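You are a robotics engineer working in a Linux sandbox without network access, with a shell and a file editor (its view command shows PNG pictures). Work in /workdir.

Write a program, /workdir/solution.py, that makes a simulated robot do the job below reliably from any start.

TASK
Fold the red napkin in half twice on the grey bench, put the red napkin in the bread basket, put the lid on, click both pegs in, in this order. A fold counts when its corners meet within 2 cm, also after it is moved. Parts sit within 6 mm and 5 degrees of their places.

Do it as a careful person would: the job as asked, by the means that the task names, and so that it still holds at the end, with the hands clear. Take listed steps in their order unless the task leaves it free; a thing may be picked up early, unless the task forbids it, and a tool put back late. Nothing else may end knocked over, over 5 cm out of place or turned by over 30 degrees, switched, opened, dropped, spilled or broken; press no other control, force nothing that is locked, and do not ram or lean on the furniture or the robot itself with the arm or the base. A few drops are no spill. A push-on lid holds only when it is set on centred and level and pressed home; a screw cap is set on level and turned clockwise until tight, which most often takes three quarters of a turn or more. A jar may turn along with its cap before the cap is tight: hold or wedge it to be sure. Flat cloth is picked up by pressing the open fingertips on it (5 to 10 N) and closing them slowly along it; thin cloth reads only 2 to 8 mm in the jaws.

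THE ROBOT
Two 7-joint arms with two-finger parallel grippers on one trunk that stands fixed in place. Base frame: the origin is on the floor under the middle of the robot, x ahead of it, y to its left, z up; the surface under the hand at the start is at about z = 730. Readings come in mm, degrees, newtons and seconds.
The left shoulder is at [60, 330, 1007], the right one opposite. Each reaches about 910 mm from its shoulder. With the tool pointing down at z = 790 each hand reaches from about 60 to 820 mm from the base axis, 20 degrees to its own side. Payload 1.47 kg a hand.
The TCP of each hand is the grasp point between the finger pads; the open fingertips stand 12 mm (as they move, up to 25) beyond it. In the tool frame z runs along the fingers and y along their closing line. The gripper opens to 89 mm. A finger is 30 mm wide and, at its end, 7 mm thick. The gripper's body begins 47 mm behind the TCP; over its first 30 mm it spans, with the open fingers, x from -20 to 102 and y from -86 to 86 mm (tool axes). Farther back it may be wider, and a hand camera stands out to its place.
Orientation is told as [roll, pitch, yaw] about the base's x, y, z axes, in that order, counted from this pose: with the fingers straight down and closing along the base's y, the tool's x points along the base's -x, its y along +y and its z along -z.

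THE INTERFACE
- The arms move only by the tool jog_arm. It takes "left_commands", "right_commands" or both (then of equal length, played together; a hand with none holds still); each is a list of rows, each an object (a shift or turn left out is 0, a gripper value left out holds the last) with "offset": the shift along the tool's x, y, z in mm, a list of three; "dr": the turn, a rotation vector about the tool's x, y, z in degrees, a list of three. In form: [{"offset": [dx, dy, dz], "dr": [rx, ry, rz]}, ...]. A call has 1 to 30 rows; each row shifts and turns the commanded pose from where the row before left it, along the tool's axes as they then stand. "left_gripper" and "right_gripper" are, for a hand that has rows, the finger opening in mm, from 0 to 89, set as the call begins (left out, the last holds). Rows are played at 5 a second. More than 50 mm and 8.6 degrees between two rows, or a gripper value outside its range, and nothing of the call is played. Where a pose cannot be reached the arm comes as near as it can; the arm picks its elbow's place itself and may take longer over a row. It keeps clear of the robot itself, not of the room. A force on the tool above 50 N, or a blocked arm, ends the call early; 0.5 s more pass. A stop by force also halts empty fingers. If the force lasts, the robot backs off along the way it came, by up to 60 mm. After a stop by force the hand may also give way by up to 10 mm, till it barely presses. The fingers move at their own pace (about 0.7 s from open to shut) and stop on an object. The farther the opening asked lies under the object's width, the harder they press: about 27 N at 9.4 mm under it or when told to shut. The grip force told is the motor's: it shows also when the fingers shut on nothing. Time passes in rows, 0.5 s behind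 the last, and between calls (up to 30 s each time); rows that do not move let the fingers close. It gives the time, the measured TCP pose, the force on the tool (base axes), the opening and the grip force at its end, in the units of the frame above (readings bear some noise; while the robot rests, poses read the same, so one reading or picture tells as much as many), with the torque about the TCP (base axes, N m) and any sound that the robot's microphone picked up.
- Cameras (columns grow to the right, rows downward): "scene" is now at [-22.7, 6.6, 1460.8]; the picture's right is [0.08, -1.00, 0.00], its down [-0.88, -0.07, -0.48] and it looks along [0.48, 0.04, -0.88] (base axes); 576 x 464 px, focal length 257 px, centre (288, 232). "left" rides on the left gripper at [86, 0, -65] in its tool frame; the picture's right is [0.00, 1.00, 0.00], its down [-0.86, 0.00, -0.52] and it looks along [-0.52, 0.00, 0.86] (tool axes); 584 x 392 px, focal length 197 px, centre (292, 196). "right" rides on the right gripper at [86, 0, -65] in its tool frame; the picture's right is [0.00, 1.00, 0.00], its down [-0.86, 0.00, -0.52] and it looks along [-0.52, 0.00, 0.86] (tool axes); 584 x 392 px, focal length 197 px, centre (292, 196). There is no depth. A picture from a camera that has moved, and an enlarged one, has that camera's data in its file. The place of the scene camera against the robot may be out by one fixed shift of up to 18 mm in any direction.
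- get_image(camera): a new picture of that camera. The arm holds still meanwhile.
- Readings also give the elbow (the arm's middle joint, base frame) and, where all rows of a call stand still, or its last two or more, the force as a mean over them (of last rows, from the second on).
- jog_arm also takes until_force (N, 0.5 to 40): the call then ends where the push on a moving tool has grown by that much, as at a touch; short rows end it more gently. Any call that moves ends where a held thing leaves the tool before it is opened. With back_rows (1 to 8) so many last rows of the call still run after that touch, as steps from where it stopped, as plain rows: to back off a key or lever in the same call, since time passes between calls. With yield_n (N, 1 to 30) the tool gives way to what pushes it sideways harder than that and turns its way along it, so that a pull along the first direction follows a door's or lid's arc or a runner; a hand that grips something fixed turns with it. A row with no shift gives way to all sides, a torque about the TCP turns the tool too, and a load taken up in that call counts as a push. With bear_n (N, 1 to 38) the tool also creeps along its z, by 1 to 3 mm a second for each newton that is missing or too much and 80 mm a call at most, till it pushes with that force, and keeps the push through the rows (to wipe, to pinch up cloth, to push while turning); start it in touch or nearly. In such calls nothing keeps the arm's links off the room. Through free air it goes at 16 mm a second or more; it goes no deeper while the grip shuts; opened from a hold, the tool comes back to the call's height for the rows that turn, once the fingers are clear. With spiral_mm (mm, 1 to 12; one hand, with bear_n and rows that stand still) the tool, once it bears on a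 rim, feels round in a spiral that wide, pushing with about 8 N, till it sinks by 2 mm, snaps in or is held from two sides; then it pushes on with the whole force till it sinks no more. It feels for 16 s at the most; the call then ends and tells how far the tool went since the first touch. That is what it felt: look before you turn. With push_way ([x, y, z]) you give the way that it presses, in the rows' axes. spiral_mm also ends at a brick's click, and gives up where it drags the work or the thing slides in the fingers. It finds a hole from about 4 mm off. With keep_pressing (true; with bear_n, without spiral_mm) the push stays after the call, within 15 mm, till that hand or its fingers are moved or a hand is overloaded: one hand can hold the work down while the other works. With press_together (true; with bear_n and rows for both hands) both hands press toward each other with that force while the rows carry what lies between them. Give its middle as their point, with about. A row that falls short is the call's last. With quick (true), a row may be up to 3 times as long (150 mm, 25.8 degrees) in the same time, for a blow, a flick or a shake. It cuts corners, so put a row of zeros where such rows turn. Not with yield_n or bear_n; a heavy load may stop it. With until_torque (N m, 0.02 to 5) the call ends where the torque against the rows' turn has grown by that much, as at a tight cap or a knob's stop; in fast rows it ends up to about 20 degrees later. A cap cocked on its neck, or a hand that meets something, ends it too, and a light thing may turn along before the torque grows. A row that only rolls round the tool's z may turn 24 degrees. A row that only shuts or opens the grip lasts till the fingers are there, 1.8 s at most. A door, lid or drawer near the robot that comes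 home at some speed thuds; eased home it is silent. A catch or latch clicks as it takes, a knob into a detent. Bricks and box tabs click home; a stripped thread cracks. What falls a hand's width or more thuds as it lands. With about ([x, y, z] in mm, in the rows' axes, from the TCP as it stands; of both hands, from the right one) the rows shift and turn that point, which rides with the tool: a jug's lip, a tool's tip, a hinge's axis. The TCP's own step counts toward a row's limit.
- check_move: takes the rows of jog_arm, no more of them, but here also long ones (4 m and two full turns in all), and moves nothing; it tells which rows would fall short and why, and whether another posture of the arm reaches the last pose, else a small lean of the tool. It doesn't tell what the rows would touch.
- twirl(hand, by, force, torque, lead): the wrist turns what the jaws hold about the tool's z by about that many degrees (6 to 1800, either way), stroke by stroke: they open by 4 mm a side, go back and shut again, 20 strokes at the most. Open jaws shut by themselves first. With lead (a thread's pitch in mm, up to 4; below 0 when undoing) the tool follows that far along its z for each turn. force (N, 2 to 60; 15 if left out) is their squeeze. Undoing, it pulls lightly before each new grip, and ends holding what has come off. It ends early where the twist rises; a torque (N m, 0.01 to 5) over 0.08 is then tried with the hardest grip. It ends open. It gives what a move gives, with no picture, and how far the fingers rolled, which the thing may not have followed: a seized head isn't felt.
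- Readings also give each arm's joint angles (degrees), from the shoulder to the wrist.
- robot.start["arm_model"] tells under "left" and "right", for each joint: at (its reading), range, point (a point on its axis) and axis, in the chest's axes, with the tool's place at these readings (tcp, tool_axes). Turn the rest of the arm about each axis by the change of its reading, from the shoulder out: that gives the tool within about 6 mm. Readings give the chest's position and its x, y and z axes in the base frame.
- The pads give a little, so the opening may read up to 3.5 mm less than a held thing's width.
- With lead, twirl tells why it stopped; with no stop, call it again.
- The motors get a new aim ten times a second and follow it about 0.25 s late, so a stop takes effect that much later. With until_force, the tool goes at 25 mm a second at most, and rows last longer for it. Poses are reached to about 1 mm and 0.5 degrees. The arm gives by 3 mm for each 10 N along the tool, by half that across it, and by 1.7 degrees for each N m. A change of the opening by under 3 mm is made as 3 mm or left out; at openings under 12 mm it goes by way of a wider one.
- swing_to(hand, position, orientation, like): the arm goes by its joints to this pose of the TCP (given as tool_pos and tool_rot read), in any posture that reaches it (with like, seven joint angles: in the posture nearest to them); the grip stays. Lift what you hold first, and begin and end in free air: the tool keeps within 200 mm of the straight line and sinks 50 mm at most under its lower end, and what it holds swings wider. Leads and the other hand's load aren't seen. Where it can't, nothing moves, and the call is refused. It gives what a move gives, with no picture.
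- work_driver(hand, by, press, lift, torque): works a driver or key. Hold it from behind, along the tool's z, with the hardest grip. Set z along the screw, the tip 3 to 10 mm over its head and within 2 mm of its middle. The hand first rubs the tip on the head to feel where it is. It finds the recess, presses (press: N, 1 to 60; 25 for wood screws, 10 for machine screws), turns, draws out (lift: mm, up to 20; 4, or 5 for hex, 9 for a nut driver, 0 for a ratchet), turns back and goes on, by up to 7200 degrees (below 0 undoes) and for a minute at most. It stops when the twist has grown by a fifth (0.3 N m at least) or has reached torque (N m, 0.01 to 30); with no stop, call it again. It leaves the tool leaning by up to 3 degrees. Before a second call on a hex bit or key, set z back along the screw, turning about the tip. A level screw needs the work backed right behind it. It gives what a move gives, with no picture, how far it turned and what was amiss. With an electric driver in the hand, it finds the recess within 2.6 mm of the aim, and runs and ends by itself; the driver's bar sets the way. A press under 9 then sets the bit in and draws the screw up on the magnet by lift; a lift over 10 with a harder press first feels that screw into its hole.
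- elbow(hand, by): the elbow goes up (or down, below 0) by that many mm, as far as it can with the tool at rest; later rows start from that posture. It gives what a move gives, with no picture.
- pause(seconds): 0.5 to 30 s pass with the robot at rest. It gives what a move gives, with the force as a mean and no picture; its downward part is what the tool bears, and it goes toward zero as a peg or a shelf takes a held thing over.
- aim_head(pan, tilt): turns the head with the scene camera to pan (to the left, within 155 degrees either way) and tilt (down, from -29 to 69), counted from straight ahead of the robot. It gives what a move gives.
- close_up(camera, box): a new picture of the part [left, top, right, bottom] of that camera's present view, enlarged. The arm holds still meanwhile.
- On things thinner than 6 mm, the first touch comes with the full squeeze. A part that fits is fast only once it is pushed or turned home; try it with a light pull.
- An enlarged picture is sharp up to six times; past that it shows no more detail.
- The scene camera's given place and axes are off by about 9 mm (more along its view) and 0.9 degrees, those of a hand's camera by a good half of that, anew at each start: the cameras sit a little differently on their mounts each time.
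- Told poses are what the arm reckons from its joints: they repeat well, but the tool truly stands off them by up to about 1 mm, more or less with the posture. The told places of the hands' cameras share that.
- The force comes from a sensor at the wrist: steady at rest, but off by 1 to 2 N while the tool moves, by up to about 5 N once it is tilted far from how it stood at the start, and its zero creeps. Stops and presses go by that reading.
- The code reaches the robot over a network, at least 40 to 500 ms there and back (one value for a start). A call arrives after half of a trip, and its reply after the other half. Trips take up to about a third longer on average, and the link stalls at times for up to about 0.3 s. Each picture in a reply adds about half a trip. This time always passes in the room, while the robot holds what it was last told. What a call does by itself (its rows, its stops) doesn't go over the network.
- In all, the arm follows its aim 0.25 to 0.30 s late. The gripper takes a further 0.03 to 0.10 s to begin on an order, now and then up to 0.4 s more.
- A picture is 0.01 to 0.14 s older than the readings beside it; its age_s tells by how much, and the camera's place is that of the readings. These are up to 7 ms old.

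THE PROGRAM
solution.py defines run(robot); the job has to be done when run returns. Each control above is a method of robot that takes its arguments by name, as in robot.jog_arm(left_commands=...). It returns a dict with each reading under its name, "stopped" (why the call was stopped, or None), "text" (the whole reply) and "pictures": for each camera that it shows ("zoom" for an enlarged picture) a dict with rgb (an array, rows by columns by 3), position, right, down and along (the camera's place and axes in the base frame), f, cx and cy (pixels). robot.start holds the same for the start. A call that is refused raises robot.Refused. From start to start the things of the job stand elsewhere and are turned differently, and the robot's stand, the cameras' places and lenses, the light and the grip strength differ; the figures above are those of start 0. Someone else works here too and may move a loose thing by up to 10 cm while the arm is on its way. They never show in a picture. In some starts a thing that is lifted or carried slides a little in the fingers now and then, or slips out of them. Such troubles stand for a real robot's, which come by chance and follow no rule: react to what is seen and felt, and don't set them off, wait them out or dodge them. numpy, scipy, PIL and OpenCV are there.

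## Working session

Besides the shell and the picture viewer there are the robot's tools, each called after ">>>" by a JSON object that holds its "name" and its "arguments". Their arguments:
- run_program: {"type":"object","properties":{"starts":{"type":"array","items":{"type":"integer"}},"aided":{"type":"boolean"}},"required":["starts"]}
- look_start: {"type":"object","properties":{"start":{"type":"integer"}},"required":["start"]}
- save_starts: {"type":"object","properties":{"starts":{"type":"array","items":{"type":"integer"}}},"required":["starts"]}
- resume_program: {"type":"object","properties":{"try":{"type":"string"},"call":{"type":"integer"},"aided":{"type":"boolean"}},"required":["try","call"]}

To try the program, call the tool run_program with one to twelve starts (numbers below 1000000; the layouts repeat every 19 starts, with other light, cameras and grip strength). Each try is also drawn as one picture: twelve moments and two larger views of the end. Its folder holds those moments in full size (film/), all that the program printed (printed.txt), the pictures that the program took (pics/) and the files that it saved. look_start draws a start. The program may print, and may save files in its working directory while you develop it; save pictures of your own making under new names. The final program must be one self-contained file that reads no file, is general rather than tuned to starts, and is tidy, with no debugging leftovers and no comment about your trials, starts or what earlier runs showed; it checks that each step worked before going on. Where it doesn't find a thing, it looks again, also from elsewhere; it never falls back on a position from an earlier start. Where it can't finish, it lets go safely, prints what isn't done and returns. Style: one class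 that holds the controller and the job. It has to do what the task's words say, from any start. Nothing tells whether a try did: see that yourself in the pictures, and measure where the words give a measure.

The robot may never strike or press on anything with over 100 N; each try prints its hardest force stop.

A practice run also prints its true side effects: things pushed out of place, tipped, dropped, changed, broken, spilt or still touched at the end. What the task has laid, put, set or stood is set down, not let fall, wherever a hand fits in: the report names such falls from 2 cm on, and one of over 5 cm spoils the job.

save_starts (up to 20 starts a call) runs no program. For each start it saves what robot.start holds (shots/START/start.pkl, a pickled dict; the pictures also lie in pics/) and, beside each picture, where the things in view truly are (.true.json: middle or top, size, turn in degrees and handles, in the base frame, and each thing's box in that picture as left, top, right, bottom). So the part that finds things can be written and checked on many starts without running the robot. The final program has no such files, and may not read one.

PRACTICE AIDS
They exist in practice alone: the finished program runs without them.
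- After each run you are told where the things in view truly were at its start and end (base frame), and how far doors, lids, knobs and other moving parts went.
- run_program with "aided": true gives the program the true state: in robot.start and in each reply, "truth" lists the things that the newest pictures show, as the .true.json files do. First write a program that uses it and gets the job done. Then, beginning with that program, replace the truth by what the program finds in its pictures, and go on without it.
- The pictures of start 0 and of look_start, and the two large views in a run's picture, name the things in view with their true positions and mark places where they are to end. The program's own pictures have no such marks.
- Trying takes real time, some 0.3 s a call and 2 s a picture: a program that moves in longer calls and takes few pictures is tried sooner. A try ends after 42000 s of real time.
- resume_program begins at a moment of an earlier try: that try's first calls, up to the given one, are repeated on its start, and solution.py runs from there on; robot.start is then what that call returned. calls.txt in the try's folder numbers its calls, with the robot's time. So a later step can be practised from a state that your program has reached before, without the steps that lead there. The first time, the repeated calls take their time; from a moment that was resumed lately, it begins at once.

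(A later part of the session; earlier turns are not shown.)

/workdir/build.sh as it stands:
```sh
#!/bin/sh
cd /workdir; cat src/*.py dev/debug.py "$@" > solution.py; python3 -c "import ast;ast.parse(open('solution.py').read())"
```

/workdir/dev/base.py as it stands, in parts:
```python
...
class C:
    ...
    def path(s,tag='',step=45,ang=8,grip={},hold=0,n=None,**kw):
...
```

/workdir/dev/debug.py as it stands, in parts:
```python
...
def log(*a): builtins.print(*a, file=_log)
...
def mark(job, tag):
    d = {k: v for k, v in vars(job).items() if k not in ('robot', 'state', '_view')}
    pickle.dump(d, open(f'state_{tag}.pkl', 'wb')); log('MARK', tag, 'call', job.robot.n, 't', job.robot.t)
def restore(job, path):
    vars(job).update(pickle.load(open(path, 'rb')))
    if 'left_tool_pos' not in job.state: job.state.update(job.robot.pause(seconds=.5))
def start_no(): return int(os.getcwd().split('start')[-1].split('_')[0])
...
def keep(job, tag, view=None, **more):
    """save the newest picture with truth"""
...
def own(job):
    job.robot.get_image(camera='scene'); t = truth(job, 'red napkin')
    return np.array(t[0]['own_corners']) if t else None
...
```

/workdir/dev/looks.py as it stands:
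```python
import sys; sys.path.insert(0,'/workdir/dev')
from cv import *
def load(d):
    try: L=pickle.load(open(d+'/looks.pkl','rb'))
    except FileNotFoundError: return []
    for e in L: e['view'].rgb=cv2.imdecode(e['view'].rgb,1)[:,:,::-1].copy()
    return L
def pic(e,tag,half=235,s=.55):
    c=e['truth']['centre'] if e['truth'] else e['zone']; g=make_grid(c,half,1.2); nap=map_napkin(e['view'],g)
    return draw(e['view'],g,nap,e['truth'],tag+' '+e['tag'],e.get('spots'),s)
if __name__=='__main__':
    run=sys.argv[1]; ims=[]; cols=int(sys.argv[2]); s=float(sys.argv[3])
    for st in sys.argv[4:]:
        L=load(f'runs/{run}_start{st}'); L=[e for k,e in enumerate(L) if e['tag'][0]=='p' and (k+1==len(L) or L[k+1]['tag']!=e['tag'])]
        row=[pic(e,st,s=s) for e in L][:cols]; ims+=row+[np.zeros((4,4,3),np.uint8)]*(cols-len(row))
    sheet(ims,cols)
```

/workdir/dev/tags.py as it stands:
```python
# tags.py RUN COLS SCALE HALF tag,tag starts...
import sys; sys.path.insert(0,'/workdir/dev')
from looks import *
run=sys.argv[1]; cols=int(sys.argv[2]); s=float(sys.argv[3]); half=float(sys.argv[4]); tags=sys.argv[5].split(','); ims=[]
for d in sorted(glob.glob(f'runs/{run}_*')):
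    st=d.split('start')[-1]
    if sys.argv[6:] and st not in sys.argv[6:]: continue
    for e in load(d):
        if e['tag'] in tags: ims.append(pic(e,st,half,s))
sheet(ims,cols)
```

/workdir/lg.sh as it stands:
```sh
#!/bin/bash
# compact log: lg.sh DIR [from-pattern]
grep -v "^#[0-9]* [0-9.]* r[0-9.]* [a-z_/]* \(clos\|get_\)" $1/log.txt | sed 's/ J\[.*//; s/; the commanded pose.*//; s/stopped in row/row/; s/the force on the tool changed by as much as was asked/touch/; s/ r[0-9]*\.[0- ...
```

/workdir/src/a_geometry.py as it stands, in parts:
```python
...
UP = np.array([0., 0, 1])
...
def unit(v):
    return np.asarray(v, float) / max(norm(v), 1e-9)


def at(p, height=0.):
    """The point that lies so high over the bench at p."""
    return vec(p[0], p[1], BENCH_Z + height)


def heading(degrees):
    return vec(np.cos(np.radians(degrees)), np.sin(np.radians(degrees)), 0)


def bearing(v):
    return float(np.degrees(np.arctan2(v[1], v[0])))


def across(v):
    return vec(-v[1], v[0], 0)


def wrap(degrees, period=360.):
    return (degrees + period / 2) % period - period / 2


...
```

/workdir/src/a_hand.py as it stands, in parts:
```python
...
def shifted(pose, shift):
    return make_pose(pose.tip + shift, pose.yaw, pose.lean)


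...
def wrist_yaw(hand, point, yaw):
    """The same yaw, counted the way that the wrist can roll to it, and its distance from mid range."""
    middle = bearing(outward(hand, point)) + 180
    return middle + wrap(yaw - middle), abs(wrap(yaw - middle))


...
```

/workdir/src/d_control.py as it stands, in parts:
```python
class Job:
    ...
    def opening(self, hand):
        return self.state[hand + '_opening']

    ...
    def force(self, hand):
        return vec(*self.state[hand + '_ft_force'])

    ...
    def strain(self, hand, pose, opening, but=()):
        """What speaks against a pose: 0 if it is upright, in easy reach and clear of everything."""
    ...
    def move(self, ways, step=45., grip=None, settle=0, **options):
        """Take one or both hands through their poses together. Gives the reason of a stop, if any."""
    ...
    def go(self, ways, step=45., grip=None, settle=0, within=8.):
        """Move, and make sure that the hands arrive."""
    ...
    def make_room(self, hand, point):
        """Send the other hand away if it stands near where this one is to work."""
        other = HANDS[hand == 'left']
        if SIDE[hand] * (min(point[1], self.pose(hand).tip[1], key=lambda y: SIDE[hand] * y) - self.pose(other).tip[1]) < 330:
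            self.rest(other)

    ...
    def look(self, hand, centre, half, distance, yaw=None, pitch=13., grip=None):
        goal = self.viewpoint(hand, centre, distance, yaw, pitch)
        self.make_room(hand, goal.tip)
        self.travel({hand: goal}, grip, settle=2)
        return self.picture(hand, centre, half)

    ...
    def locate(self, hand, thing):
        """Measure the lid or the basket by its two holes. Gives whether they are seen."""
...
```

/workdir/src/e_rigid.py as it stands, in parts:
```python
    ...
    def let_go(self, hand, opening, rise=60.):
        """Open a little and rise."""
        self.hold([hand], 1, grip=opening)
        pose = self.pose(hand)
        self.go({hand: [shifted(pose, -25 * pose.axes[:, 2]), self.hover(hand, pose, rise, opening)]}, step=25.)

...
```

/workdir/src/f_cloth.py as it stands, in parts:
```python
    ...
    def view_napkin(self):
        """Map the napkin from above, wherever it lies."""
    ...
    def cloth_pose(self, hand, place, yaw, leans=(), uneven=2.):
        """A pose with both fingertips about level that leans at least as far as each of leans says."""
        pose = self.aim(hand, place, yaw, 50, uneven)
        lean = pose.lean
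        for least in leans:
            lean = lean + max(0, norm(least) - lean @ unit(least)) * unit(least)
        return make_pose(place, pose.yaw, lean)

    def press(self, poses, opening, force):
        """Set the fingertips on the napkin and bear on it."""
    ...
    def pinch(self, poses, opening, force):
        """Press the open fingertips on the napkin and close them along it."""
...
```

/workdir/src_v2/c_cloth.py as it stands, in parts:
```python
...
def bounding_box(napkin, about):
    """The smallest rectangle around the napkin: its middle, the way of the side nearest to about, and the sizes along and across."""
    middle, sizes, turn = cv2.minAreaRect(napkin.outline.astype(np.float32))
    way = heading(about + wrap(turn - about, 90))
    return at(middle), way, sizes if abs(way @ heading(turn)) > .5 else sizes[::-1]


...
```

View /workdir/view/m.png

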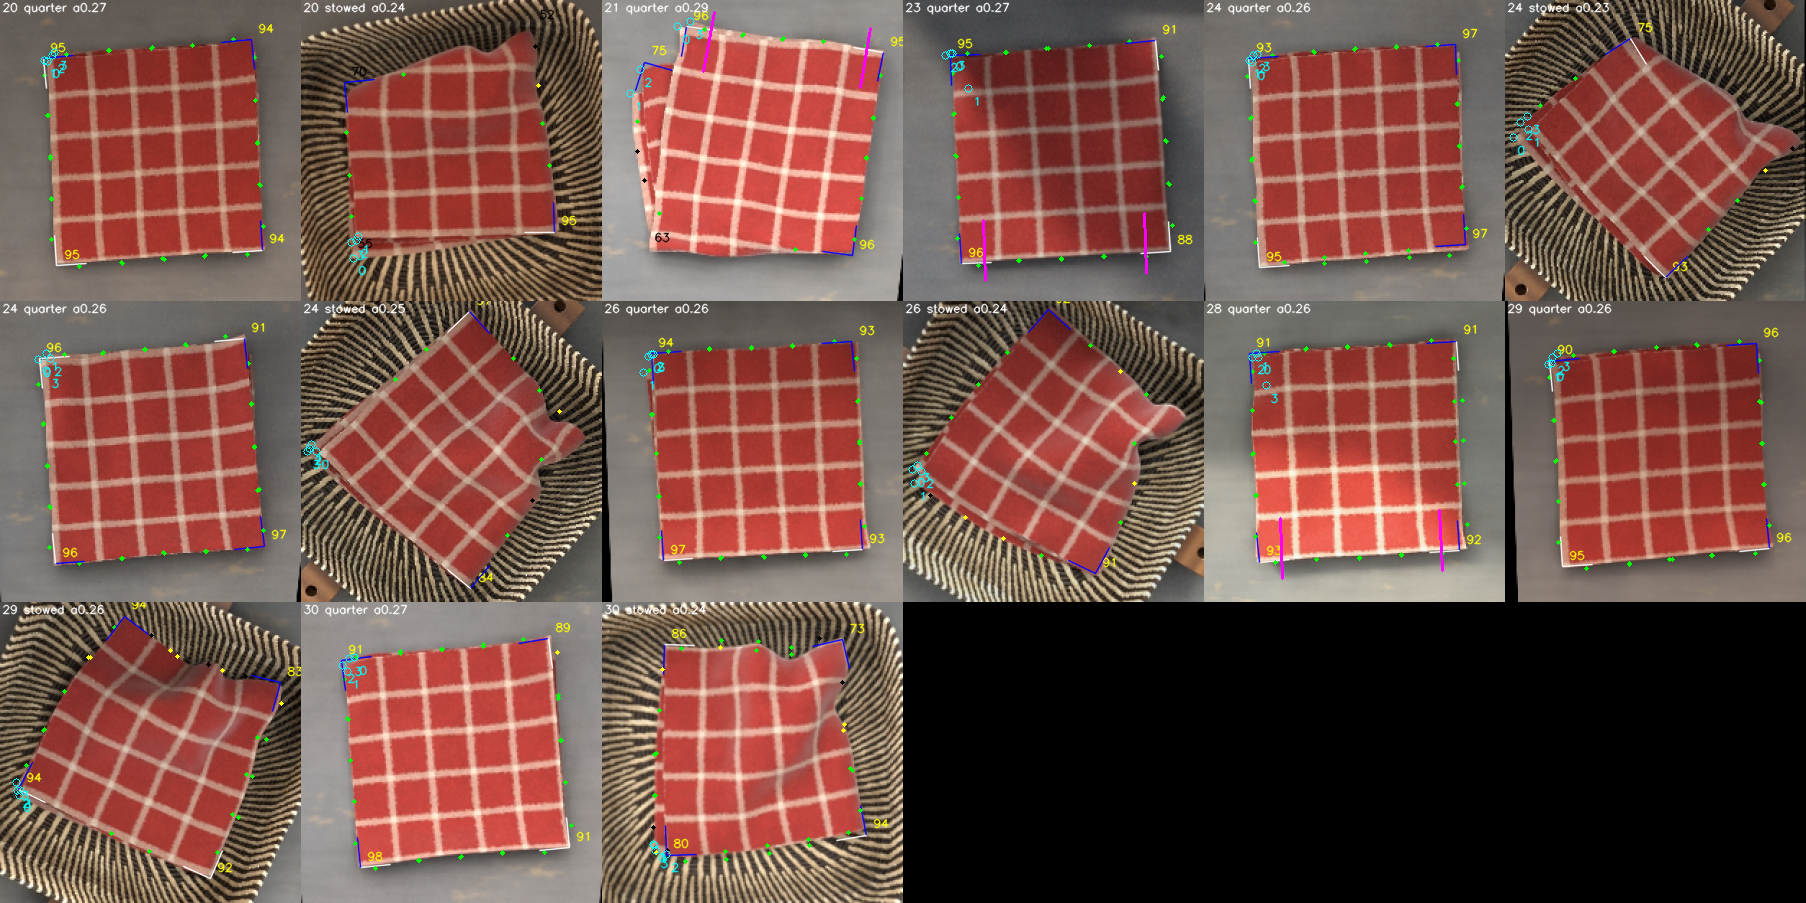

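```bash
cd /workdir; grep -l "put_napkin\|basket" dev/*.py; ls -t dev/*.py | head -30; for f in dev/e17.py dev/e18.py dev/e19.py dev/e20.py dev/e16.py; do echo "== $f"; cat $f; done; ls runs | sed 's/_start.*//' | uniq -c | tail -45 | tr '\n' ' '; ls runs/089_start2[0346]/*.pkl runs/089_start29/*.pkl runs/089_start3*/*.pkl
```

```text
dev/k2.py
dev/k3.py
dev/kb.py
dev/m1.py
dev/r1.py
dev/r2.py
dev/r3.py
dev/r5.py
dev/s1.py
dev/t10.py
dev/t13.py
dev/t14.py
dev/t2.py
dev/t3.py
dev/t4.py
dev/t5.py
dev/t6.py
dev/zoomc.py
dev/layers.py
dev/seq.py
dev/corn.py
dev/pre.py
dev/t14.py
dev/mock.py
dev/debug.py
dev/m1.py
dev/ed.py
dev/k5.py
dev/k4.py
dev/tipsheet.py
dev/k3.py
dev/tags.py
dev/t13.py
dev/k2.py
dev/kb.py
dev/t12.py
dev/t11.py
dev/sheet.py
dev/t10.py
dev/t9.py
dev/joints.py
dev/looks.py
dev/cv.py
dev/k1.py
dev/r4.py
dev/r5.py
dev/r3.py
== dev/e17.py
def main(robot):
    c=C(robot); c.sync(); print(time.ctime())
    h='right'; R=turn([0,1,0],4)@rotm([0,0,90]); op=48; d=V(1,0,0)
    p=V(408+10-op/2,-86,730)
    c.path('above',right=[(p+UP*70,R),(p+UP*10,R)],grip={h:op})
    c.still('touch',[h],4,bear_n=15); robot.close_up(camera='right',box=[192,130,392,280])
    print('RES',c.pose(h)[0],c.st['right_torque'])
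    for g in (36,24,12,0):
        c.path('close',right=(c.pose(h)[0]-d*(c.st['right_opening']-max(g,6))/2,None),n=2,hold=1,grip={h:g},bear_n=15)
        print('RES',c.pose(h)[0].round(1),c.st['right_opening'],c.st['right_finger_force'],c.st['right_ft_force'])
        robot.close_up(camera='right',box=[192,130,392,280])
    cs(c,'pinched',(300,-86,730),130)
    c.path('lift',right=[(p+V(-40,0,50),R),(p+V(-120,0,200),R)],step=25,hold=2); cs(c,'hang',(290,-86,830),130)
    print(time.ctime())
== dev/e18.py
def main(robot):
    c=C(robot); c.sync(); print(time.ctime())
    h='right'; R=rotm([0,0,90]); op=85
    p=V(322,-70,730)
    c.path('above',right=[(p+UP*70,R),(p+UP*2,R)],grip={h:op})
    c.still('touch',[h],4,bear_n=12)
    c.still('close',[h],1,grip={h:0},bear_n=12); robot.close_up(camera='right',box=[192,130,392,280]); print('RES',c.pose(h)[0],c.st['right_opening'],c.st['right_finger_force'])
    cs(c,'pinched',(300,-86,730),130)
    c.path('lift',right=[(p+V(0,0,140),R)],step=25,hold=2); cs(c,'hang',(320,-86,830),130)
    B=V(450,-345,730); R=rotm([0,0,125]); d=V(np.cos(np.radians(215)),np.sin(np.radians(215)),0); n=np.cross(d,UP)
    way=lambda w:[(B+n*16+d*s+UP*z,R) for s,z in w]
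    c.path('over',right=way([(0,150),(0,60)]),hold=1); cs(c,'before',B+UP*30,150)
    c.path('in',right=way([(0,14)]),step=15); cs(c,'in',B+UP*20,150)
    c.still('open',[h],1,grip={h:60})
    c.path('off',right=way([(0,90)])+[(V(300,-450,950),R)]); cs(c,'end',B+UP*20,150)
    print(time.ctime())
== dev/e19.py
def main(robot):
    c=C(robot); c.sync(); print(time.ctime())
    h='right'; R=rotm([0,0,90]); op=80
    p=V(408-14-op/2,-70,730)
    c.path('above',right=[(p+UP*70,R),(p+UP*2,R)],grip={h:op})
    c.still('touch',[h],4,bear_n=12);robot.close_up(camera='right',box=[172,130,412,290])
    c.still('close',[h],1,grip={h:0},bear_n=12); robot.close_up(camera='right',box=[172,130,412,290]); print('RES',c.pose(h)[0],c.st['right_opening'],c.st['right_finger_force'])
    cs(c,'pinched',(300,-86,730),130)
    c.path('lift',right=[(p+V(-30,0,60),R),(p+V(-40,0,160),R)],step=25,hold=2); cs(c,'hang',(320,-86,830),130)
    B=V(450,-345,730); R=rotm([0,0,35]); d=V(np.cos(np.radians(-55)),np.sin(np.radians(-55)),0); n=np.cross(UP,d)
    R=rotm([0,0,125]);d=V(np.cos(np.radians(35)),np.sin(np.radians(35)),0); n=np.cross(UP,d)
    way=lambda w:[(B+n*16+d*s+UP*z,R) for s,z in w]
    c.path('over',right=way([(-170,160),(-170,100)]),hold=1)
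    c.path('in',right=way([(-120,75),(-80,70)]),step=25); cs(c,'rim',B-d*60+UP*50,150)
    c.path('in',right=way([(-35,45),(10,16),(10,10)]),step=20); cs(c,'in',B+UP*20,150)
    c.still('open',[h],1,grip={h:85}); robot.close_up(camera='right',box=[172,130,412,290])
    c.path('off',right=way([(10,90)])+[(V(300,-450,950),R)]); cs(c,'end',B+UP*20,150)
    print(time.ctime())
== dev/e20.py
def main(robot):
    c=C(robot); c.sync(); print(time.ctime())
    h='right'; R=rotm([0,0,90]); op=85
    p=V(336,-66,730)
    c.path('above',right=[(p+UP*70,R),(p+UP*2,R)],grip={h:op})
    c.still('touch',[h],4,bear_n=12)
    c.still('close',[h],1,grip={h:0},bear_n=12); print('RES',c.pose(h)[0],c.st['right_opening'],c.st['right_finger_force'])
    cs(c,'pinched',(300,-86,730),130)
    c.path('lift',right=[(p+V(-10,0,60),R),(p+V(-10,0,140),R)],step=25,hold=2); cs(c,'hang',(320,-86,830),130)
    B=V(450,-345,734)
    R=rotm([0,0,125]);d=V(np.cos(np.radians(35)),np.sin(np.radians(35)),0); n=np.cross(UP,d)
    way=lambda w:[(B+n*20+d*s+UP*z,R) for s,z in w]
    c.path('over',right=way([(-65,140),(-65,75)]),hold=1)
    c.path('in',right=way([(-10,50),(45,36)]),step=20); cs(c,'drag',B+UP*20,130)
    c.path('in',right=way([(38,22),(18,6)]),step=15); cs(c,'in',B+UP*20,130)
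    unpinch(c,[h]); robot.close_up(camera='right',box=[172,130,412,290])
    c.path('off',right=way([(18,90)])+[(V(300,-450,950),R)]); cs(c,'end',B+UP*20,130)
    print(time.ctime())
== dev/e16.py
def main(robot):
    c=C(robot); c.sync(); print(time.ctime())
    h='right'; R=rotm([0,0,90]); op=60
    p=V(408+8-op/2,-86,730)
    c.path('above',right=[(p+UP*70,R),(p+UP*12,R)],grip={h:op})
    c.still('touch',[h],3,bear_n=8); robot.close_up(camera='right',box=[192,130,392,280])
    c.still('close',[h],1,grip={h:0},bear_n=8); robot.close_up(camera='right',box=[192,130,392,280]); print('RES',c.pose(h)[0],c.st['right_opening'],c.st['right_finger_force'])
    c.path('lift',right=[(p+V(-20,0,50),R),(p+V(-100,0,200),R)],step=25,hold=2); cs(c,'hang',(290,-86,830),130)
    B=V(450,-345,730); d=V(np.cos(np.radians(-55)),np.sin(np.radians(-55)),0); R=rotm([0,0,35])
    R=rotm([0,0,125]); d=V(np.cos(np.radians(215)),np.sin(np.radians(215)),0)
    way=lambda w:[(B+d*s+UP*z,R) for s,z in w]
    c.path('over',right=way([(-170,230),(-170,170)]),hold=1); cs(c,'before',B-d*150+UP*80,150)
    c.path('in',right=way([(-90,125),(-20,100)]),step=25); cs(c,'rim',B-d*60+UP*50,150)
    c.path('in',right=way([(30,65),(65,22)]),step=25); cs(c,'in',B+UP*20,150)
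    c.still('open',[h],1,grip={h:30})
    c.path('off',right=way([(70,90)])+[(V(300,-450,950),R)]); cs(c,'end',B+UP*20,150)
    print(time.ctime())
      1 045       1 046       1 047       4 048       8 049       1 050       1 051       1 052       1 053       1 054       1 055       1 056       1 057      12 058       1 059       1 060       1 061       1 062       1 063       1 064       1 065       1 066       1 067       1 068       1 069       1 070       1 071       1 072       1 073       1 074       1 075       1 076       1 077       1 078       1 079       1 080       1 081       1 082       1 083       1 084       1 085       1 086       1 087       1 088      12 089 runs/089_start20/looks.pkl
runs/089_start20/state_half107.pkl
runs/089_start20/state_quarter124.pkl
runs/089_start20/state_stowed145.pkl
runs/089_start23/looks.pkl
runs/089_start23/state_half144.pkl
runs/089_start23/state_quarter161.pkl
runs/089_start24/looks.pkl
runs/089_start24/state_half188.pkl
runs/089_start24/state_half65.pkl
runs/089_start24/state_part226.pkl
runs/089_start24/state_part284.pkl
runs/089_start24/state_part311.pkl
runs/089_start24/state_part357.pkl
runs/089_start24/state_quarter205.pkl
runs/089_start24/state_quarter82.pkl
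runs/089_start24/state_stowed101.pkl
runs/089_start24/state_stowed226.pkl
runs/089_start26/looks.pkl
runs/089_start26/state_half74.pkl
runs/089_start26/state_part113.pkl
runs/089_start26/state_part176.pkl
runs/089_start26/state_part216.pkl
runs/089_start26/state_part258.pkl
runs/089_start26/state_quarter94.pkl
runs/089_start26/state_stowed113.pkl
runs/089_start29/looks.pkl
runs/089_start29/state_half74.pkl
runs/089_start29/state_part112.pkl
runs/089_start29/state_part144.pkl
runs/089_start29/state_part171.pkl
runs/089_start29/state_part458.pkl
runs/089_start29/state_quarter91.pkl
runs/089_start29/state_stowed112.pkl
runs/089_start30/looks.pkl
runs/089_start30/state_half100.pkl
runs/089_start30/state_part140.pkl
runs/089_start30/state_part220.pkl
runs/089_start30/state_part302.pkl
runs/089_start30/state_part360.pkl
runs/089_start30/state_quarter120.pkl
runs/089_start30/state_stowed140.pkl
runs/089_start31/looks.pkl
```

```bash
cd /workdir; for f in dev/k2.py dev/k3.py dev/k5.py dev/kb.py; do echo "== $f"; cat $f; done; ./lg.sh runs/089_start24 200 | sed -n '/^#82 /,/^#101 /p'; grep -h "^#82 \|^#101 " runs/089_start24/log.txt | cut -c1-80
```

```text
== dev/k2.py
def recover(job):
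    for h in HANDS:
        if job.opening(h) < 30:
            job.hold([h], 1, grip=60)
    job.rest(*HANDS)
def upkeep(job):
    for h in HANDS:
        J = job.state[h + '_joint angles']
        if max(abs(J[0]), abs(J[2])) > 70: job.straighten(h)
def main(job):
    k = start_no() - 20; job.variant = ['perp', 'par', 'diag'][k % 3]; kind = 'CABD'[k % 4]; pitch = [40, 55][k // 3 % 2]
    log('RES', job.variant, kind, pitch)
    job.calibrate()
    for h in HANDS: job.straighten(h)
    job.survey(); mid = None; job.plan_zone(); log('RES zone', job.zone, job.wall, len(job.pegs), job.rack)
    passes = 0; tag = 'p0'; laid = False
    for n in range(26):
        try:
            upkeep(job)
            nap = job.view_napkin(); keep(job, tag); mark(job, 'n%d' % n)
            if job.clear_zone(nap): log('RES cleared'); continue
            mid = find_middle_line(nap)
            if mid: break
            if laid and nap.area > .6 * NAPKIN ** 2: laid = False; job.smooth(nap, -job.way); tag = 'p%ds' % passes; continue
            if passes >= 6: break
            passes += 1; tag = 'p%d' % passes; job.spread(nap, 0 if passes < 5 else 20); laid = True
        except RuntimeError as e:
            log('RES RETRY', e); recover(job)
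    if not mid: return
    mark(job, 'flat')
    job.fold_once(mid); nap = job.view_napkin(); keep(job, 'half'); mark(job, 'half'); upkeep(job)
    job.fold_again(nap, pitch); nap = job.view_napkin(); keep(job, 'quarter'); mark(job, 'quarter'); where(job, 'Q'); upkeep(job)
    job.put_napkin(nap, kind); job._view = job.look('right', at(job.basket.centre, 8), 170, 400); keep(job, 'basket'); where(job, 'B')
== dev/k3.py
def upkeep(job):
    for h in HANDS:
        J = job.state[h + '_joint angles']
        if max(abs(J[0]), abs(J[2]), abs(J[4])) > 70 or J[5] < 0: job.straighten(h)
def main(job):
    restore(job, '../058_start%d/state_flat.pkl' % start_no())
    nap = job.view_napkin(); job.fold_once(find_middle_line(nap)); upkeep(job); job.verbose = 1
    nap = job.view_napkin(); keep(job, 'half'); where(job, 'H'); mark(job, 'half')
    job.fold_again(nap, 50, 9, 40); upkeep(job); nap = job.view_napkin(); keep(job, 'quarter'); where(job, 'Q'); mark(job, 'quarter')
    job.put_napkin(nap, 'D'); job._view = job.look('right', at(job.basket.centre, 8), 170, 400); keep(job, 'basket'); where(job, 'B')
== dev/k5.py
def test(job, op, F, inset, drag, high, rop):
    nap = job.view_napkin(); centre, way, (width, length) = bounding_box(nap, FIRST_FOLD)
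    Q0 = own(job); log('RES', op, F, inset, drag, high, rop, 'Q0', ((Q0 - centre) @ across(way)).round(), ((Q0 - centre) @ way).round())
    c = centre; a, b = c - (width / 2 - 22) * way, c + (width / 2 - inset) * way
    poses = job.pair_poses((a + b) / 2, 0, norm(a - b), dict.fromkeys(HANDS, 0), wrap(bearing(a - b) - 90), uneven=2.)
    job.travel({h: shifted(p, UP * (25 if h == 'left' else 35)) for h, p in poses.items()}, grip={'left': op, 'right': rop})
    def pinch(h, F):
        pose = poses[h]; low = shifted(pose, UP * (2 + pose.tip[2] - fingertips(pose, op)[:, 2].min()))
        job.move({h: low}, step=6., until_force=F)
        for _ in range(5):
            job.hold([h], 2, bear_n=F)
            if job.force(h)[2] > F / 2: break
        job.hold([h], 1, grip=0, bear_n=F)
    pinch('left', F)
    pose = poses['right']; low = {'left': shifted(poses['left'], UP * 15), 'right': shifted(pose, UP * (high + pose.tip[2] - fingertips(pose, 0)[:, 2].min()))}
    job.move({h: [p, shifted(p, -drag * way)] for h, p in low.items()}, step=10., settle=1); tips(job, 'drag')
    Q = own(job); log('RES drag', ((Q - Q0) @ across(way)).round(), ((Q - Q0) @ way).round(), job.opening('left'))
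    poses = {h: shifted(p, -drag * way) for h, p in poses.items()}; c = c - drag * way
    job.hold(['right'], 1, grip=0); tips(job, 'pinched')
    Q = own(job); log('RES moved', ((Q - Q0) @ across(way)).round(), ((Q - Q0) @ way).round())
    job.both([{h: shifted(p, UP * (185 + (high if h == 'right' else 0))) for h, p in poses.items()}], step=25., settle=3)
    Q = own(job); log('RES hanging z', Q[:, 2] - 730, 'u', ((Q - c) @ way).round(), job.opening('left'), job.opening('right'))
def main(job):
    restore(job, '../058_start%d/state_half.pkl' % start_no())
    test(job, *{21: (48, 12, 27, 38, 12, 48), 28: (48, 12, 27, 38, 17, 48), 30: (48, 12, 27, 46, 17, 40)}[start_no()])
== dev/kb.py
def run_no(): return int(os.path.basename(os.getcwd()).split('_')[0])
def pair(job, centre, turn, height, gap, flipped=(), uneven=40., pitch=0):
    out = {}
    for h in HANDS:
        way = -SIDE[h] * heading(turn + 90)
        out[h] = job.cloth_pose(h, at(centre - way * gap / 2, height), bearing(way) + 180 * (h in flipped), lean_apart(gap), uneven)
        if pitch: p = out[h]; out[h] = make_pose(p.tip, p.yaw, p.lean + max(0, pitch - p.lean @ heading(turn)) * heading(turn))
    return out
def double(job, a, b, opening, force, goal, turn2, way, flipped=(), wipe=55, low=10, wide=44, quiet=False, pitch=0):
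    """a: left place, b: right place; lays along way*heading(turn2) so that the result is centred on goal"""
    gap, centre, turn = norm(a - b), (a + b) / 2, wrap(bearing(a - b) - 90)
    poses = pair(job, centre, turn, 0, gap, flipped, 2.)
    job.pinch(poses, opening, force); quiet or where(job, 'closed')
    c = lambda d: goal + way * d * heading(turn2); P = lambda d, z, share=1: pair(job, c(d), turn2, z, gap, flipped, pitch=pitch * share)
    top = 190 - opening / 2 + 15
    st = [{h: shifted(poses[h], UP * 110) for h in HANDS}] + [pair(job, centre + s * (c(-145) - centre), turn + s * (turn2 - turn), top, gap, flipped) for s in (0, .33, .67, 1)]
    job.both(st, step=25., settle=4); quiet or where(job, 'hang')
    end = 88 - opening / 2
    job.both([P(d, z) for d, z in ((-140, top - 20), (-85, top - 50), (-5, 45), (end - 25, 30), (end, low))], step=25.); quiet or where(job, 'laid')
    job.hold(HANDS, 1, grip=wide)
    job.both([P(end + wipe, low, .6), P(end + wipe + 10, 80, .3)], step=20.)
    job.heap = job.zone[None, :2]
    return where(job, 'left')
def first(job, op, wipe, low=10, quiet=False):
    nap = job.view_napkin(); mid = find_middle_line(nap)
    L, R = mid['left'].place, mid['right'].place; w = unit(R - L)
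    Q = double(job, L + 20 * w, R - 20 * w, op, 8, job.zone + vec(20, 20, 0), -60, -1, ('right',), wipe, low, quiet=quiet)
    nap = job.view_napkin(); keep(job, 'half'); mark(job, 'half')
    return nap, Q
def second(job, nap, Q, op, force, wipe, way=1, low=12, inset=(30, 24), quiet=False, pitch=0, wide=44):
    centre, ways, sizes = bounding_box(nap); k = int(np.argmin(sizes)); edge = at(Q.mean(0)); w = ways[k] * np.sign((centre - edge) @ ways[k])
    log('RES box', centre, sizes, edge)
    Q = double(job, edge + (sizes[k] - inset[0]) * w, edge + inset[1] * w, op, force, job.zone + vec(85 * bool(pitch), 0, 0), 0, way, (), wipe, low, wide, quiet=quiet, pitch=pitch)
    nap = job.view_napkin(); keep(job, 'quarter'); mark(job, 'quarter')
    return nap, Q

def transfer(job, nap, Q, d, op, force, enter, quiet=False):
    corner = at(Q.mean(0)); out = unit(corner - bounding_box(nap)[0]); C = job.basket.centre
    u = min((heading(job.basket.yaw + 45 + 90 * k) for k in range(4)), key=lambda w: abs(wrap(bearing(w) - enter)))
    p0 = corner - d * out; turn = wrap(bearing(u) - bearing(out))
    yaw = min((bearing(out), bearing(out) + 180), key=lambda y: max(wrist_yaw('right', p0, y)[1], wrist_yaw('right', C + 80 * u, y + turn)[1]))
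    pose = job.cloth_pose('right', p0, yaw); job.make_room('right', p0)
    job.pinch({'right': pose}, op, force); quiet or where(job, 'closed')
    A = lambda along, h: job.aim('right', at(C + along * u, h), yaw + turn, op)
    job.go({'right': [shifted(pose, UP * 40 + 15 * out), A(-215, 105), A(-60, 90)]}, step=22.); quiet or where(job, 'rim')
    job.go({'right': [A(60, 45), A(135 - d, 25), A(120 - d, 8)]}, step=18.); quiet or where(job, 'in')
    job.let_go('right', op, 90.); job.heap = C[None, :2]
    Q = where(job, 'left'); job._view = job.look('right', at(C, 8), 150, 330); keep(job, 'basket')
#82 175.9 r1.1 advance_napkin/neat/picture clos camera=left box=[190, 62, 370, 1
#101 215.2 r0.9 advance_napkin/neat/picture clos camera=right box=[184, 46, 403,
```

```bash
cd /workdir; cp -r src src_v3; cat > dev/x1.py <<'EOF'
def run_no(): return int(os.path.basename(os.getcwd()).split('_')[0])
def stack(job, tag, out):
    Q = own(job)
    if Q is None: log('RES', tag, 'no truth'); return
    Q = Q[job.order]; m = Q.mean(0); d = Q - m
    log('RES', tag.ljust(7), int(spatial.distance.pdist(Q).max()), 'mean', int((m - job.basket.centre) @ out), int(m[2] - 730), ' '.join('(%d,%d,%d)' % (q @ out, q @ across(out), q[2]) for q in d), 'op', job.opening('right'))
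def put(job, napkin, path, depth=27, op=89, force=8, pitch=0):
    self = job
    centre, way, sizes = bounding_box(napkin, 0)
    out = -unit(way + across(way))
    place = centre - (sizes[0] / 2 - 4) * way - (sizes[1] / 2 - 4) * across(way) - depth * out
    basket, options = self.basket.centre, []
    for entry in (heading(self.basket.yaw + turn) for turn in (45, 135, 225, 315)):
        toward = bearing(basket - 215 * entry - place)
        bends = wrap(toward - bearing(out)), wrap(bearing(entry) - toward)
        for flip in (0, 180):
            pick = self.cloth_pose('right', place, bearing(out) + flip)
            aim = lambda along, height, entry=entry, yaw=pick.yaw + sum(bends): self.aim('right', at(basket + along * entry, height), yaw, 89)
            cost = abs(bends[0]) + abs(bends[1]) + 400 * (abs(aim(0, 0).yaw - pick.yaw - sum(bends)) > 1)
            cost += self.strain('right', shifted(pick, UP * 3), 89) + sum(self.strain('right', aim(*step), 30, [self.basket]) for step in ((-215, 105), (105, 25)))
            options.append((cost, pick, aim, entry, bends))
    _, pick, aim, entry, bends = min(options, key=lambda option: option[0])
    log('RES bends', bends); stack(job, 'before', out)
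    self.make_room('right', place)
    self.pinch({'right': pick}, op, force); stack(job, 'pinched', out)
    for leg in path:
        self.go({'right': [shifted(pick, UP * s[1] + s[2] * out) if s[0] == 'p' else aim(*s) for s in leg]}, step=22.); stack(job, str(leg[-1]), entry)
    self.let_go('right', 50, 90.); stack(job, 'left', entry)
    job._view = job.look('right', at(job.basket.centre, 8), 170, 400); keep(job, 'stowed', basket=job.basket); mark(job, 'stowed')
STATES = {24: ('quarter82', [0, 3, 2, 1]), 20: ('quarter124', [0, 3, 2, 1]), 23: ('quarter161', [1, 0, 3, 2])}
def main(job):
    name, job.order = STATES[start_no()]; restore(job, '../089_start%d/state_%s.pkl' % (start_no(), name))
    nap = job.view_napkin(); job.locate('right', job.basket)
    put(job, nap, *VARIANT)
EOF
cat > dev/v.py <<'EOF'
VARIANT = [[[('p', 40, 15)], [(-215, 105)], [(-60, 90)], [(0, 68)], [(60, 45)], [(108, 25)], [(95, 10)]]]
EOF
./build.sh dev/x1.py dev/v.py
```

```text
(no output)
```

>>> {"name": "resume_program", "arguments": {"try": "089_start24", "call": 82, "aided": true}}

```text
start 24: the program ran to its end; ended at 219 s after 31 calls; force stops 0; side effects: none; picture: runs/090_start24/film.png
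truly, at the start (base frame, mm): red napkin middle [521.0, -2.0, 752.0], its own corners [[640.0, 37.0, 731.0], [553.0, -67.0, 731.0], [514.0, -139.0, 731.0], [433.0, 129.0, 731.0]], 32% lying open; grey bench top [625.0, -10.0, 730.0], turned -90.0 degrees; bread basket top [653.0, -404.0, 734.0], turned -131.0 degrees; bread basket middle [653.0, -404.0, 757.0], turned -131.0 degrees; woven basket lid middle [503.0, 380.0, 757.0], turned -88.0 degrees; red lid peg middle [751.0, 239.0, 740.0], turned -43.0 degrees; red lid peg middle [724.0, 111.0, 740.0], turned -176.0 degrees
truly, at the end (base frame, mm): red napkin middle [648.0, -417.0, 745.0], its own corners [[633.0, -302.0, 735.0], [643.0, -318.0, 742.0], [642.0, -306.0, 740.0], [644.0, -306.0, 735.0]], 21% lying open; grey bench top [625.0, -10.0, 730.0], turned -90.0 degrees; bread basket top [653.0, -404.0, 734.0], turned -131.0 degrees; bread basket middle [653.0, -404.0, 757.0], turned -131.0 degrees; woven basket lid middle [503.0, 380.0, 757.0], turned -88.0 degrees; red lid peg middle [751.0, 239.0, 740.0], turned -43.0 degrees; red lid peg middle [726.0, 326.0, 741.0], turned -91.0 degrees; second right window handle middle [979.0, -335.0, 1347.0], turned to 0.0 degrees (shut 0.0, open 90.0)
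truly, parts that move: second right window handle turns from 0 (shut) to 90 (open) degrees: 0 at the start, 0 to 0 on the way, 0 at the end; second left window handle turns from 0 (shut) to 90 (open) degrees: 0 at the start, 0 to 0 on the way, 0 at the end
```

```bash
cd /workdir; grep -h "RES\|Error" runs/090*/log.txt
```

```text
RES bends (77.25562271329568, -31.36905758794137)
RES before  11 mean -393 2 (1,-2,-1) (0,5,-1) (-1,1,0) (0,-4,4) op 32.4
RES op [3.6]
RES pinched 15 mean -382 3 (-1,-1,-2) (-1,5,-2) (-3,1,0) (6,-5,3) op 3.6
RES ('p', 40, 15) 16 mean -467 3 (-3,0,-2) (2,6,-2) (0,3,1) (1,-8,3) op 3.6
RES (-215, 105) 14 mean -354 2 (0,-3,-1) (-3,4,-1) (-3,1,0) (8,-2,1) op 3.6
RES (-60, 90) 12 mean -221 1 (-1,-3,0) (-2,5,0) (-3,1,0) (7,-2,2) op 3.6
RES (0, 68) 36 mean -177 16 (9,-4,-15) (1,3,-5) (-6,1,2) (-4,0,18) op 3.6
RES (60, 45) 21 mean -130 9 (-6,-7,-3) (-2,2,-3) (-1,1,3) (11,2,3) op 3.6
RES (108, 25) 22 mean -90 8 (-7,-6,-3) (-2,2,-3) (-2,1,2) (11,1,3) op 3.6
RES (95, 10) 21 mean -96 8 (-6,-7,-3) (-2,2,-3) (-2,1,2) (10,2,3) op 3.6
RES left    20 mean -97 8 (-6,-7,-3) (-1,3,-3) (-1,1,2) (10,1,4) op 49.6
RES stowed call 31 t 219 sides 20 12 5 11 diag 11 13 open 0.21 top 49.0
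```

```bash
cd /workdir; cat > dev/v.py <<'EOF'
VARIANT = [[[('p', 60, 0), ('p', 160, -60), ('p', 250, -100)], [(-200, 255)], [(-120, 240)], [(-70, 200)], [(0, 135)], [(60, 65)], [(108, 25), (95, 10)]]]
EOF
./build.sh dev/x1.py dev/v.py
```

```text
(no output)
```

>>> {"name": "resume_program", "arguments": {"try": "089_start24", "call": 82, "aided": true}}

```text
start 24: the program ran to its end; ended at 222 s after 31 calls; force stops 0; side effects: none; picture: runs/091_start24/film.png
truly, at the start (base frame, mm): red napkin middle [521.0, -2.0, 752.0], its own corners [[640.0, 37.0, 731.0], [553.0, -67.0, 731.0], [514.0, -139.0, 731.0], [433.0, 129.0, 731.0]], 32% lying open; grey bench top [625.0, -10.0, 730.0], turned -90.0 degrees; bread basket top [653.0, -404.0, 734.0], turned -131.0 degrees; bread basket middle [653.0, -404.0, 757.0], turned -131.0 degrees; woven basket lid middle [503.0, 380.0, 757.0], turned -88.0 degrees; red lid peg middle [751.0, 239.0, 740.0], turned -43.0 degrees; red lid peg middle [724.0, 111.0, 740.0], turned -176.0 degrees
truly, at the end (base frame, mm): red napkin middle [655.0, -413.0, 747.0], its own corners [[609.0, -315.0, 735.0], [633.0, -315.0, 739.0], [643.0, -301.0, 735.0], [643.0, -303.0, 735.0]], 20% lying open; grey bench top [625.0, -10.0, 730.0], turned -90.0 degrees; bread basket top [653.0, -404.0, 734.0], turned -131.0 degrees; bread basket middle [653.0, -404.0, 757.0], turned -131.0 degrees; woven basket lid middle [503.0, 380.0, 757.0], turned -88.0 degrees; red lid peg middle [751.0, 239.0, 740.0], turned -43.0 degrees; red lid peg middle [726.0, 326.0, 741.0], turned -91.0 degrees; second right window handle middle [979.0, -335.0, 1347.0], turned to 0.0 degrees (shut 0.0, open 90.0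)
truly, parts that move: second right window handle turns from 0 (shut) to 90 (open) degrees: 0 at the start, 0 to 0 on the way, 0 at the end
```

```bash
cd /workdir; grep -h "RES\|Error" runs/091*/log.txt
```

```text
RES bends (77.1067972418823, -31.215877848414067)
RES before  11 mean -393 2 (1,-2,-1) (0,5,-1) (-1,1,0) (0,-4,4) op 32.4
RES op [3.1]
RES pinched 12 mean -386 2 (0,-2,-1) (0,5,-1) (-3,2,0) (3,-5,1) op 3.1
RES ('p', 250, -100) 39 mean -472 91 (8,-12,-16) (-3,-4,-3) (-1,7,3) (-3,8,16) op 3.1
RES (-200, 255) 40 mean -274 94 (14,-4,-15) (0,-3,-2) (-4,4,2) (-9,3,15) op 3.1
RES (-120, 240) 46 mean -195 80 (22,1,-16) (-1,-4,-2) (-8,2,2) (-11,0,16) op 3.1
RES (-70, 200) 18 mean -165 47 (4,-1,-2) (2,-3,-6) (-4,4,-1) (-2,0,10) op 3.1
RES (0, 135) 23 mean -166 38 (13,-5,0) (-3,4,-5) (-5,6,-4) (-4,-4,9) op 3.1
RES (60, 65) 39 mean -128 6 (3,-25,2) (-3,10,-1) (-4,13,-1) (4,1,0) op 3.1
RES (95, 10) 36 mean -95 6 (4,-23,0) (-4,11,-1) (-6,11,-1) (6,0,3) op 3.1
RES left    36 mean -97 6 (4,-23,-1) (-4,11,-1) (-6,11,-1) (6,0,3) op 50.4
RES stowed call 31 t 222 sides 24 17 2 36 diag 36 16 open 0.2 top 48.0
```

```bash
cd /workdir; cat >> dev/x1.py <<'EOF'
    nudges(job)
def nudge(job, inside, force, gain=1., layer=3):
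    Q = own(job)[job.order]; out = -unit(at(Q.mean(0)) - job.basket.centre)
    want = at(Q[:3].mean(0)) - at(Q[layer]); place = at(Q[layer] + inside * out, 8)
    pose = min((job.cloth_pose('right', place, bearing(out) + t) for t in (90, 270)), key=lambda p: wrist_yaw('right', place, p.yaw)[1])
    job.press({'right': pose}, 0, force); log('RES pressed', job.pose('right').tip[2] - 730, job.force('right'), 'want', want @ out, want @ across(out)); stack(job, 'pressed', out)
    job.move({'right': shifted(job.pose('right'), gain * want)}, step=4., bear_n=force); stack(job, 'slid', out)
    job.go({'right': shifted(job.pose('right'), UP * 40)}); stack(job, 'off', out)
def nudges(job):
    nudge(job, 30, 3); job._view = job.look('right', at(job.basket.centre, 8), 170, 400); keep(job, 'stowed', basket=job.basket)
    nudge(job, 30, 2, 2); job._view = job.look('right', at(job.basket.centre, 8), 170, 400); keep(job, 'stowed', basket=job.basket)
EOF
cat > dev/v.py <<'EOF'
VARIANT = [[[('p', 40, 15)], [(-215, 120), (-60, 140)], [(0, 120)], [(60, 70)], [(108, 25), (95, 10)]]]
EOF
./build.sh dev/x1.py dev/v.py
```

```text
(no output)
```

>>> {"name": "resume_program", "arguments": {"try": "089_start24", "call": 82, "aided": true}}

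```text
start 24: the program ran to its end; ended at 247 s after 51 calls; force stops 0; side effects: none; picture: runs/092_start24/film.png
truly, at the start (base frame, mm): red napkin middle [521.0, -2.0, 752.0], its own corners [[640.0, 37.0, 731.0], [553.0, -67.0, 731.0], [514.0, -139.0, 731.0], [433.0, 129.0, 731.0]], 32% lying open; grey bench top [625.0, -10.0, 730.0], turned -90.0 degrees; bread basket top [653.0, -404.0, 734.0], turned -131.0 degrees; bread basket middle [653.0, -404.0, 757.0], turned -131.0 degrees; woven basket lid middle [503.0, 380.0, 757.0], turned -88.0 degrees; red lid peg middle [751.0, 239.0, 740.0], turned -43.0 degrees; red lid peg middle [724.0, 111.0, 740.0], turned -176.0 degrees
truly, at the end (base frame, mm): red napkin middle [643.0, -395.0, 744.0], its own corners [[616.0, -277.0, 735.0], [637.0, -290.0, 743.0], [645.0, -281.0, 743.0], [632.0, -283.0, 735.0]], 23% lying open; grey bench top [625.0, -10.0, 730.0], turned -90.0 degrees; bread basket top [653.0, -404.0, 734.0], turned -131.0 degrees; bread basket middle [653.0, -404.0, 757.0], turned -131.0 degrees; woven basket lid middle [503.0, 380.0, 757.0], turned -88.0 degrees; red lid peg middle [751.0, 239.0, 740.0], turned -43.0 degrees; red lid peg middle [726.0, 326.0, 741.0], turned -91.0 degrees; second right window handle middle [979.0, -335.0, 1347.0], turned to 0.0 degrees (shut 0.0, open 90.0)
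truly, parts that move: second right window handle turns from 0 (shut) to 90 (open) degrees: 0 at the start, 0 to 0 on the way, 0 at the end
```

```bash
cd /workdir; grep -h "RES\|Error" runs/092*/log.txt; python3 dev/tags.py 092 3 2.2 140 stowed
```

```text
RES bends (77.25631316535214, -31.401401312937708)
RES before  11 mean -392 2 (1,-2,-1) (0,5,-1) (-1,1,0) (0,-4,4) op 32.4
RES op [3.6]
RES pinched 16 mean -381 3 (-1,-2,-2) (-1,6,-2) (-3,2,1) (6,-6,3) op 3.6
RES ('p', 40, 15) 17 mean -471 3 (-2,0,-2) (2,6,-2) (0,3,1) (0,-9,3) op 3.6
RES (-60, 140) 40 mean -178 5 (-4,-20,-4) (1,-5,-4) (0,18,-1) (2,6,9) op 3.6
RES (0, 120) 39 mean -172 32 (2,-16,-15) (2,-4,-3) (-4,16,4) (0,5,15) op 3.6
RES (60, 70) 34 mean -117 6 (-4,-18,-1) (0,-2,0) (-3,15,0) (7,5,1) op 3.6
RES (95, 10) 32 mean -97 8 (-8,-16,-3) (0,0,-2) (0,14,3) (9,3,2) op 3.6
RES left    32 mean -97 9 (-8,-16,-4) (0,0,-3) (0,14,4) (9,3,3) op 50.4
RES stowed call 27 t 217 sides 27 14 16 17 diag 32 11 open 0.21 top 48.0
RES pressed 7.3000380771677555 [-1.  -0.2  2.8] want -12.05456075090698 -4.3866981498901145
RES pressed 31 mean -97 9 (-8,-16,-4) (0,0,-3) (0,13,4) (9,3,3) op 0.0
RES slid    31 mean -106 9 (-8,-15,-4) (0,0,-3) (0,13,4) (7,2,3) op 0.0
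RES off     30 mean -105 9 (-7,-15,-4) (0,0,-4) (0,12,4) (7,3,4) op 0.0
RES stowed call 39 t 232 sides 25 12 15 17 diag 30 11 open 0.22 top 46.0
RES pressed 7.100038077167824 [-0.6 -0.1  1.9] want -10.485718779058915 -3.879394499982076
RES pressed 30 mean -105 9 (-8,-15,-4) (0,0,-3) (0,12,4) (7,2,3) op 0.0
RES slid    31 mean -124 8 (-7,-15,-3) (0,0,-2) (0,13,3) (6,2,3) op 0.0
RES off     30 mean -123 9 (-7,-15,-4) (0,0,-4) (0,12,4) (7,3,4) op 0.0
RES stowed call 51 t 247 sides 25 12 15 17 diag 30 11 open 0.23 top 43.0
```

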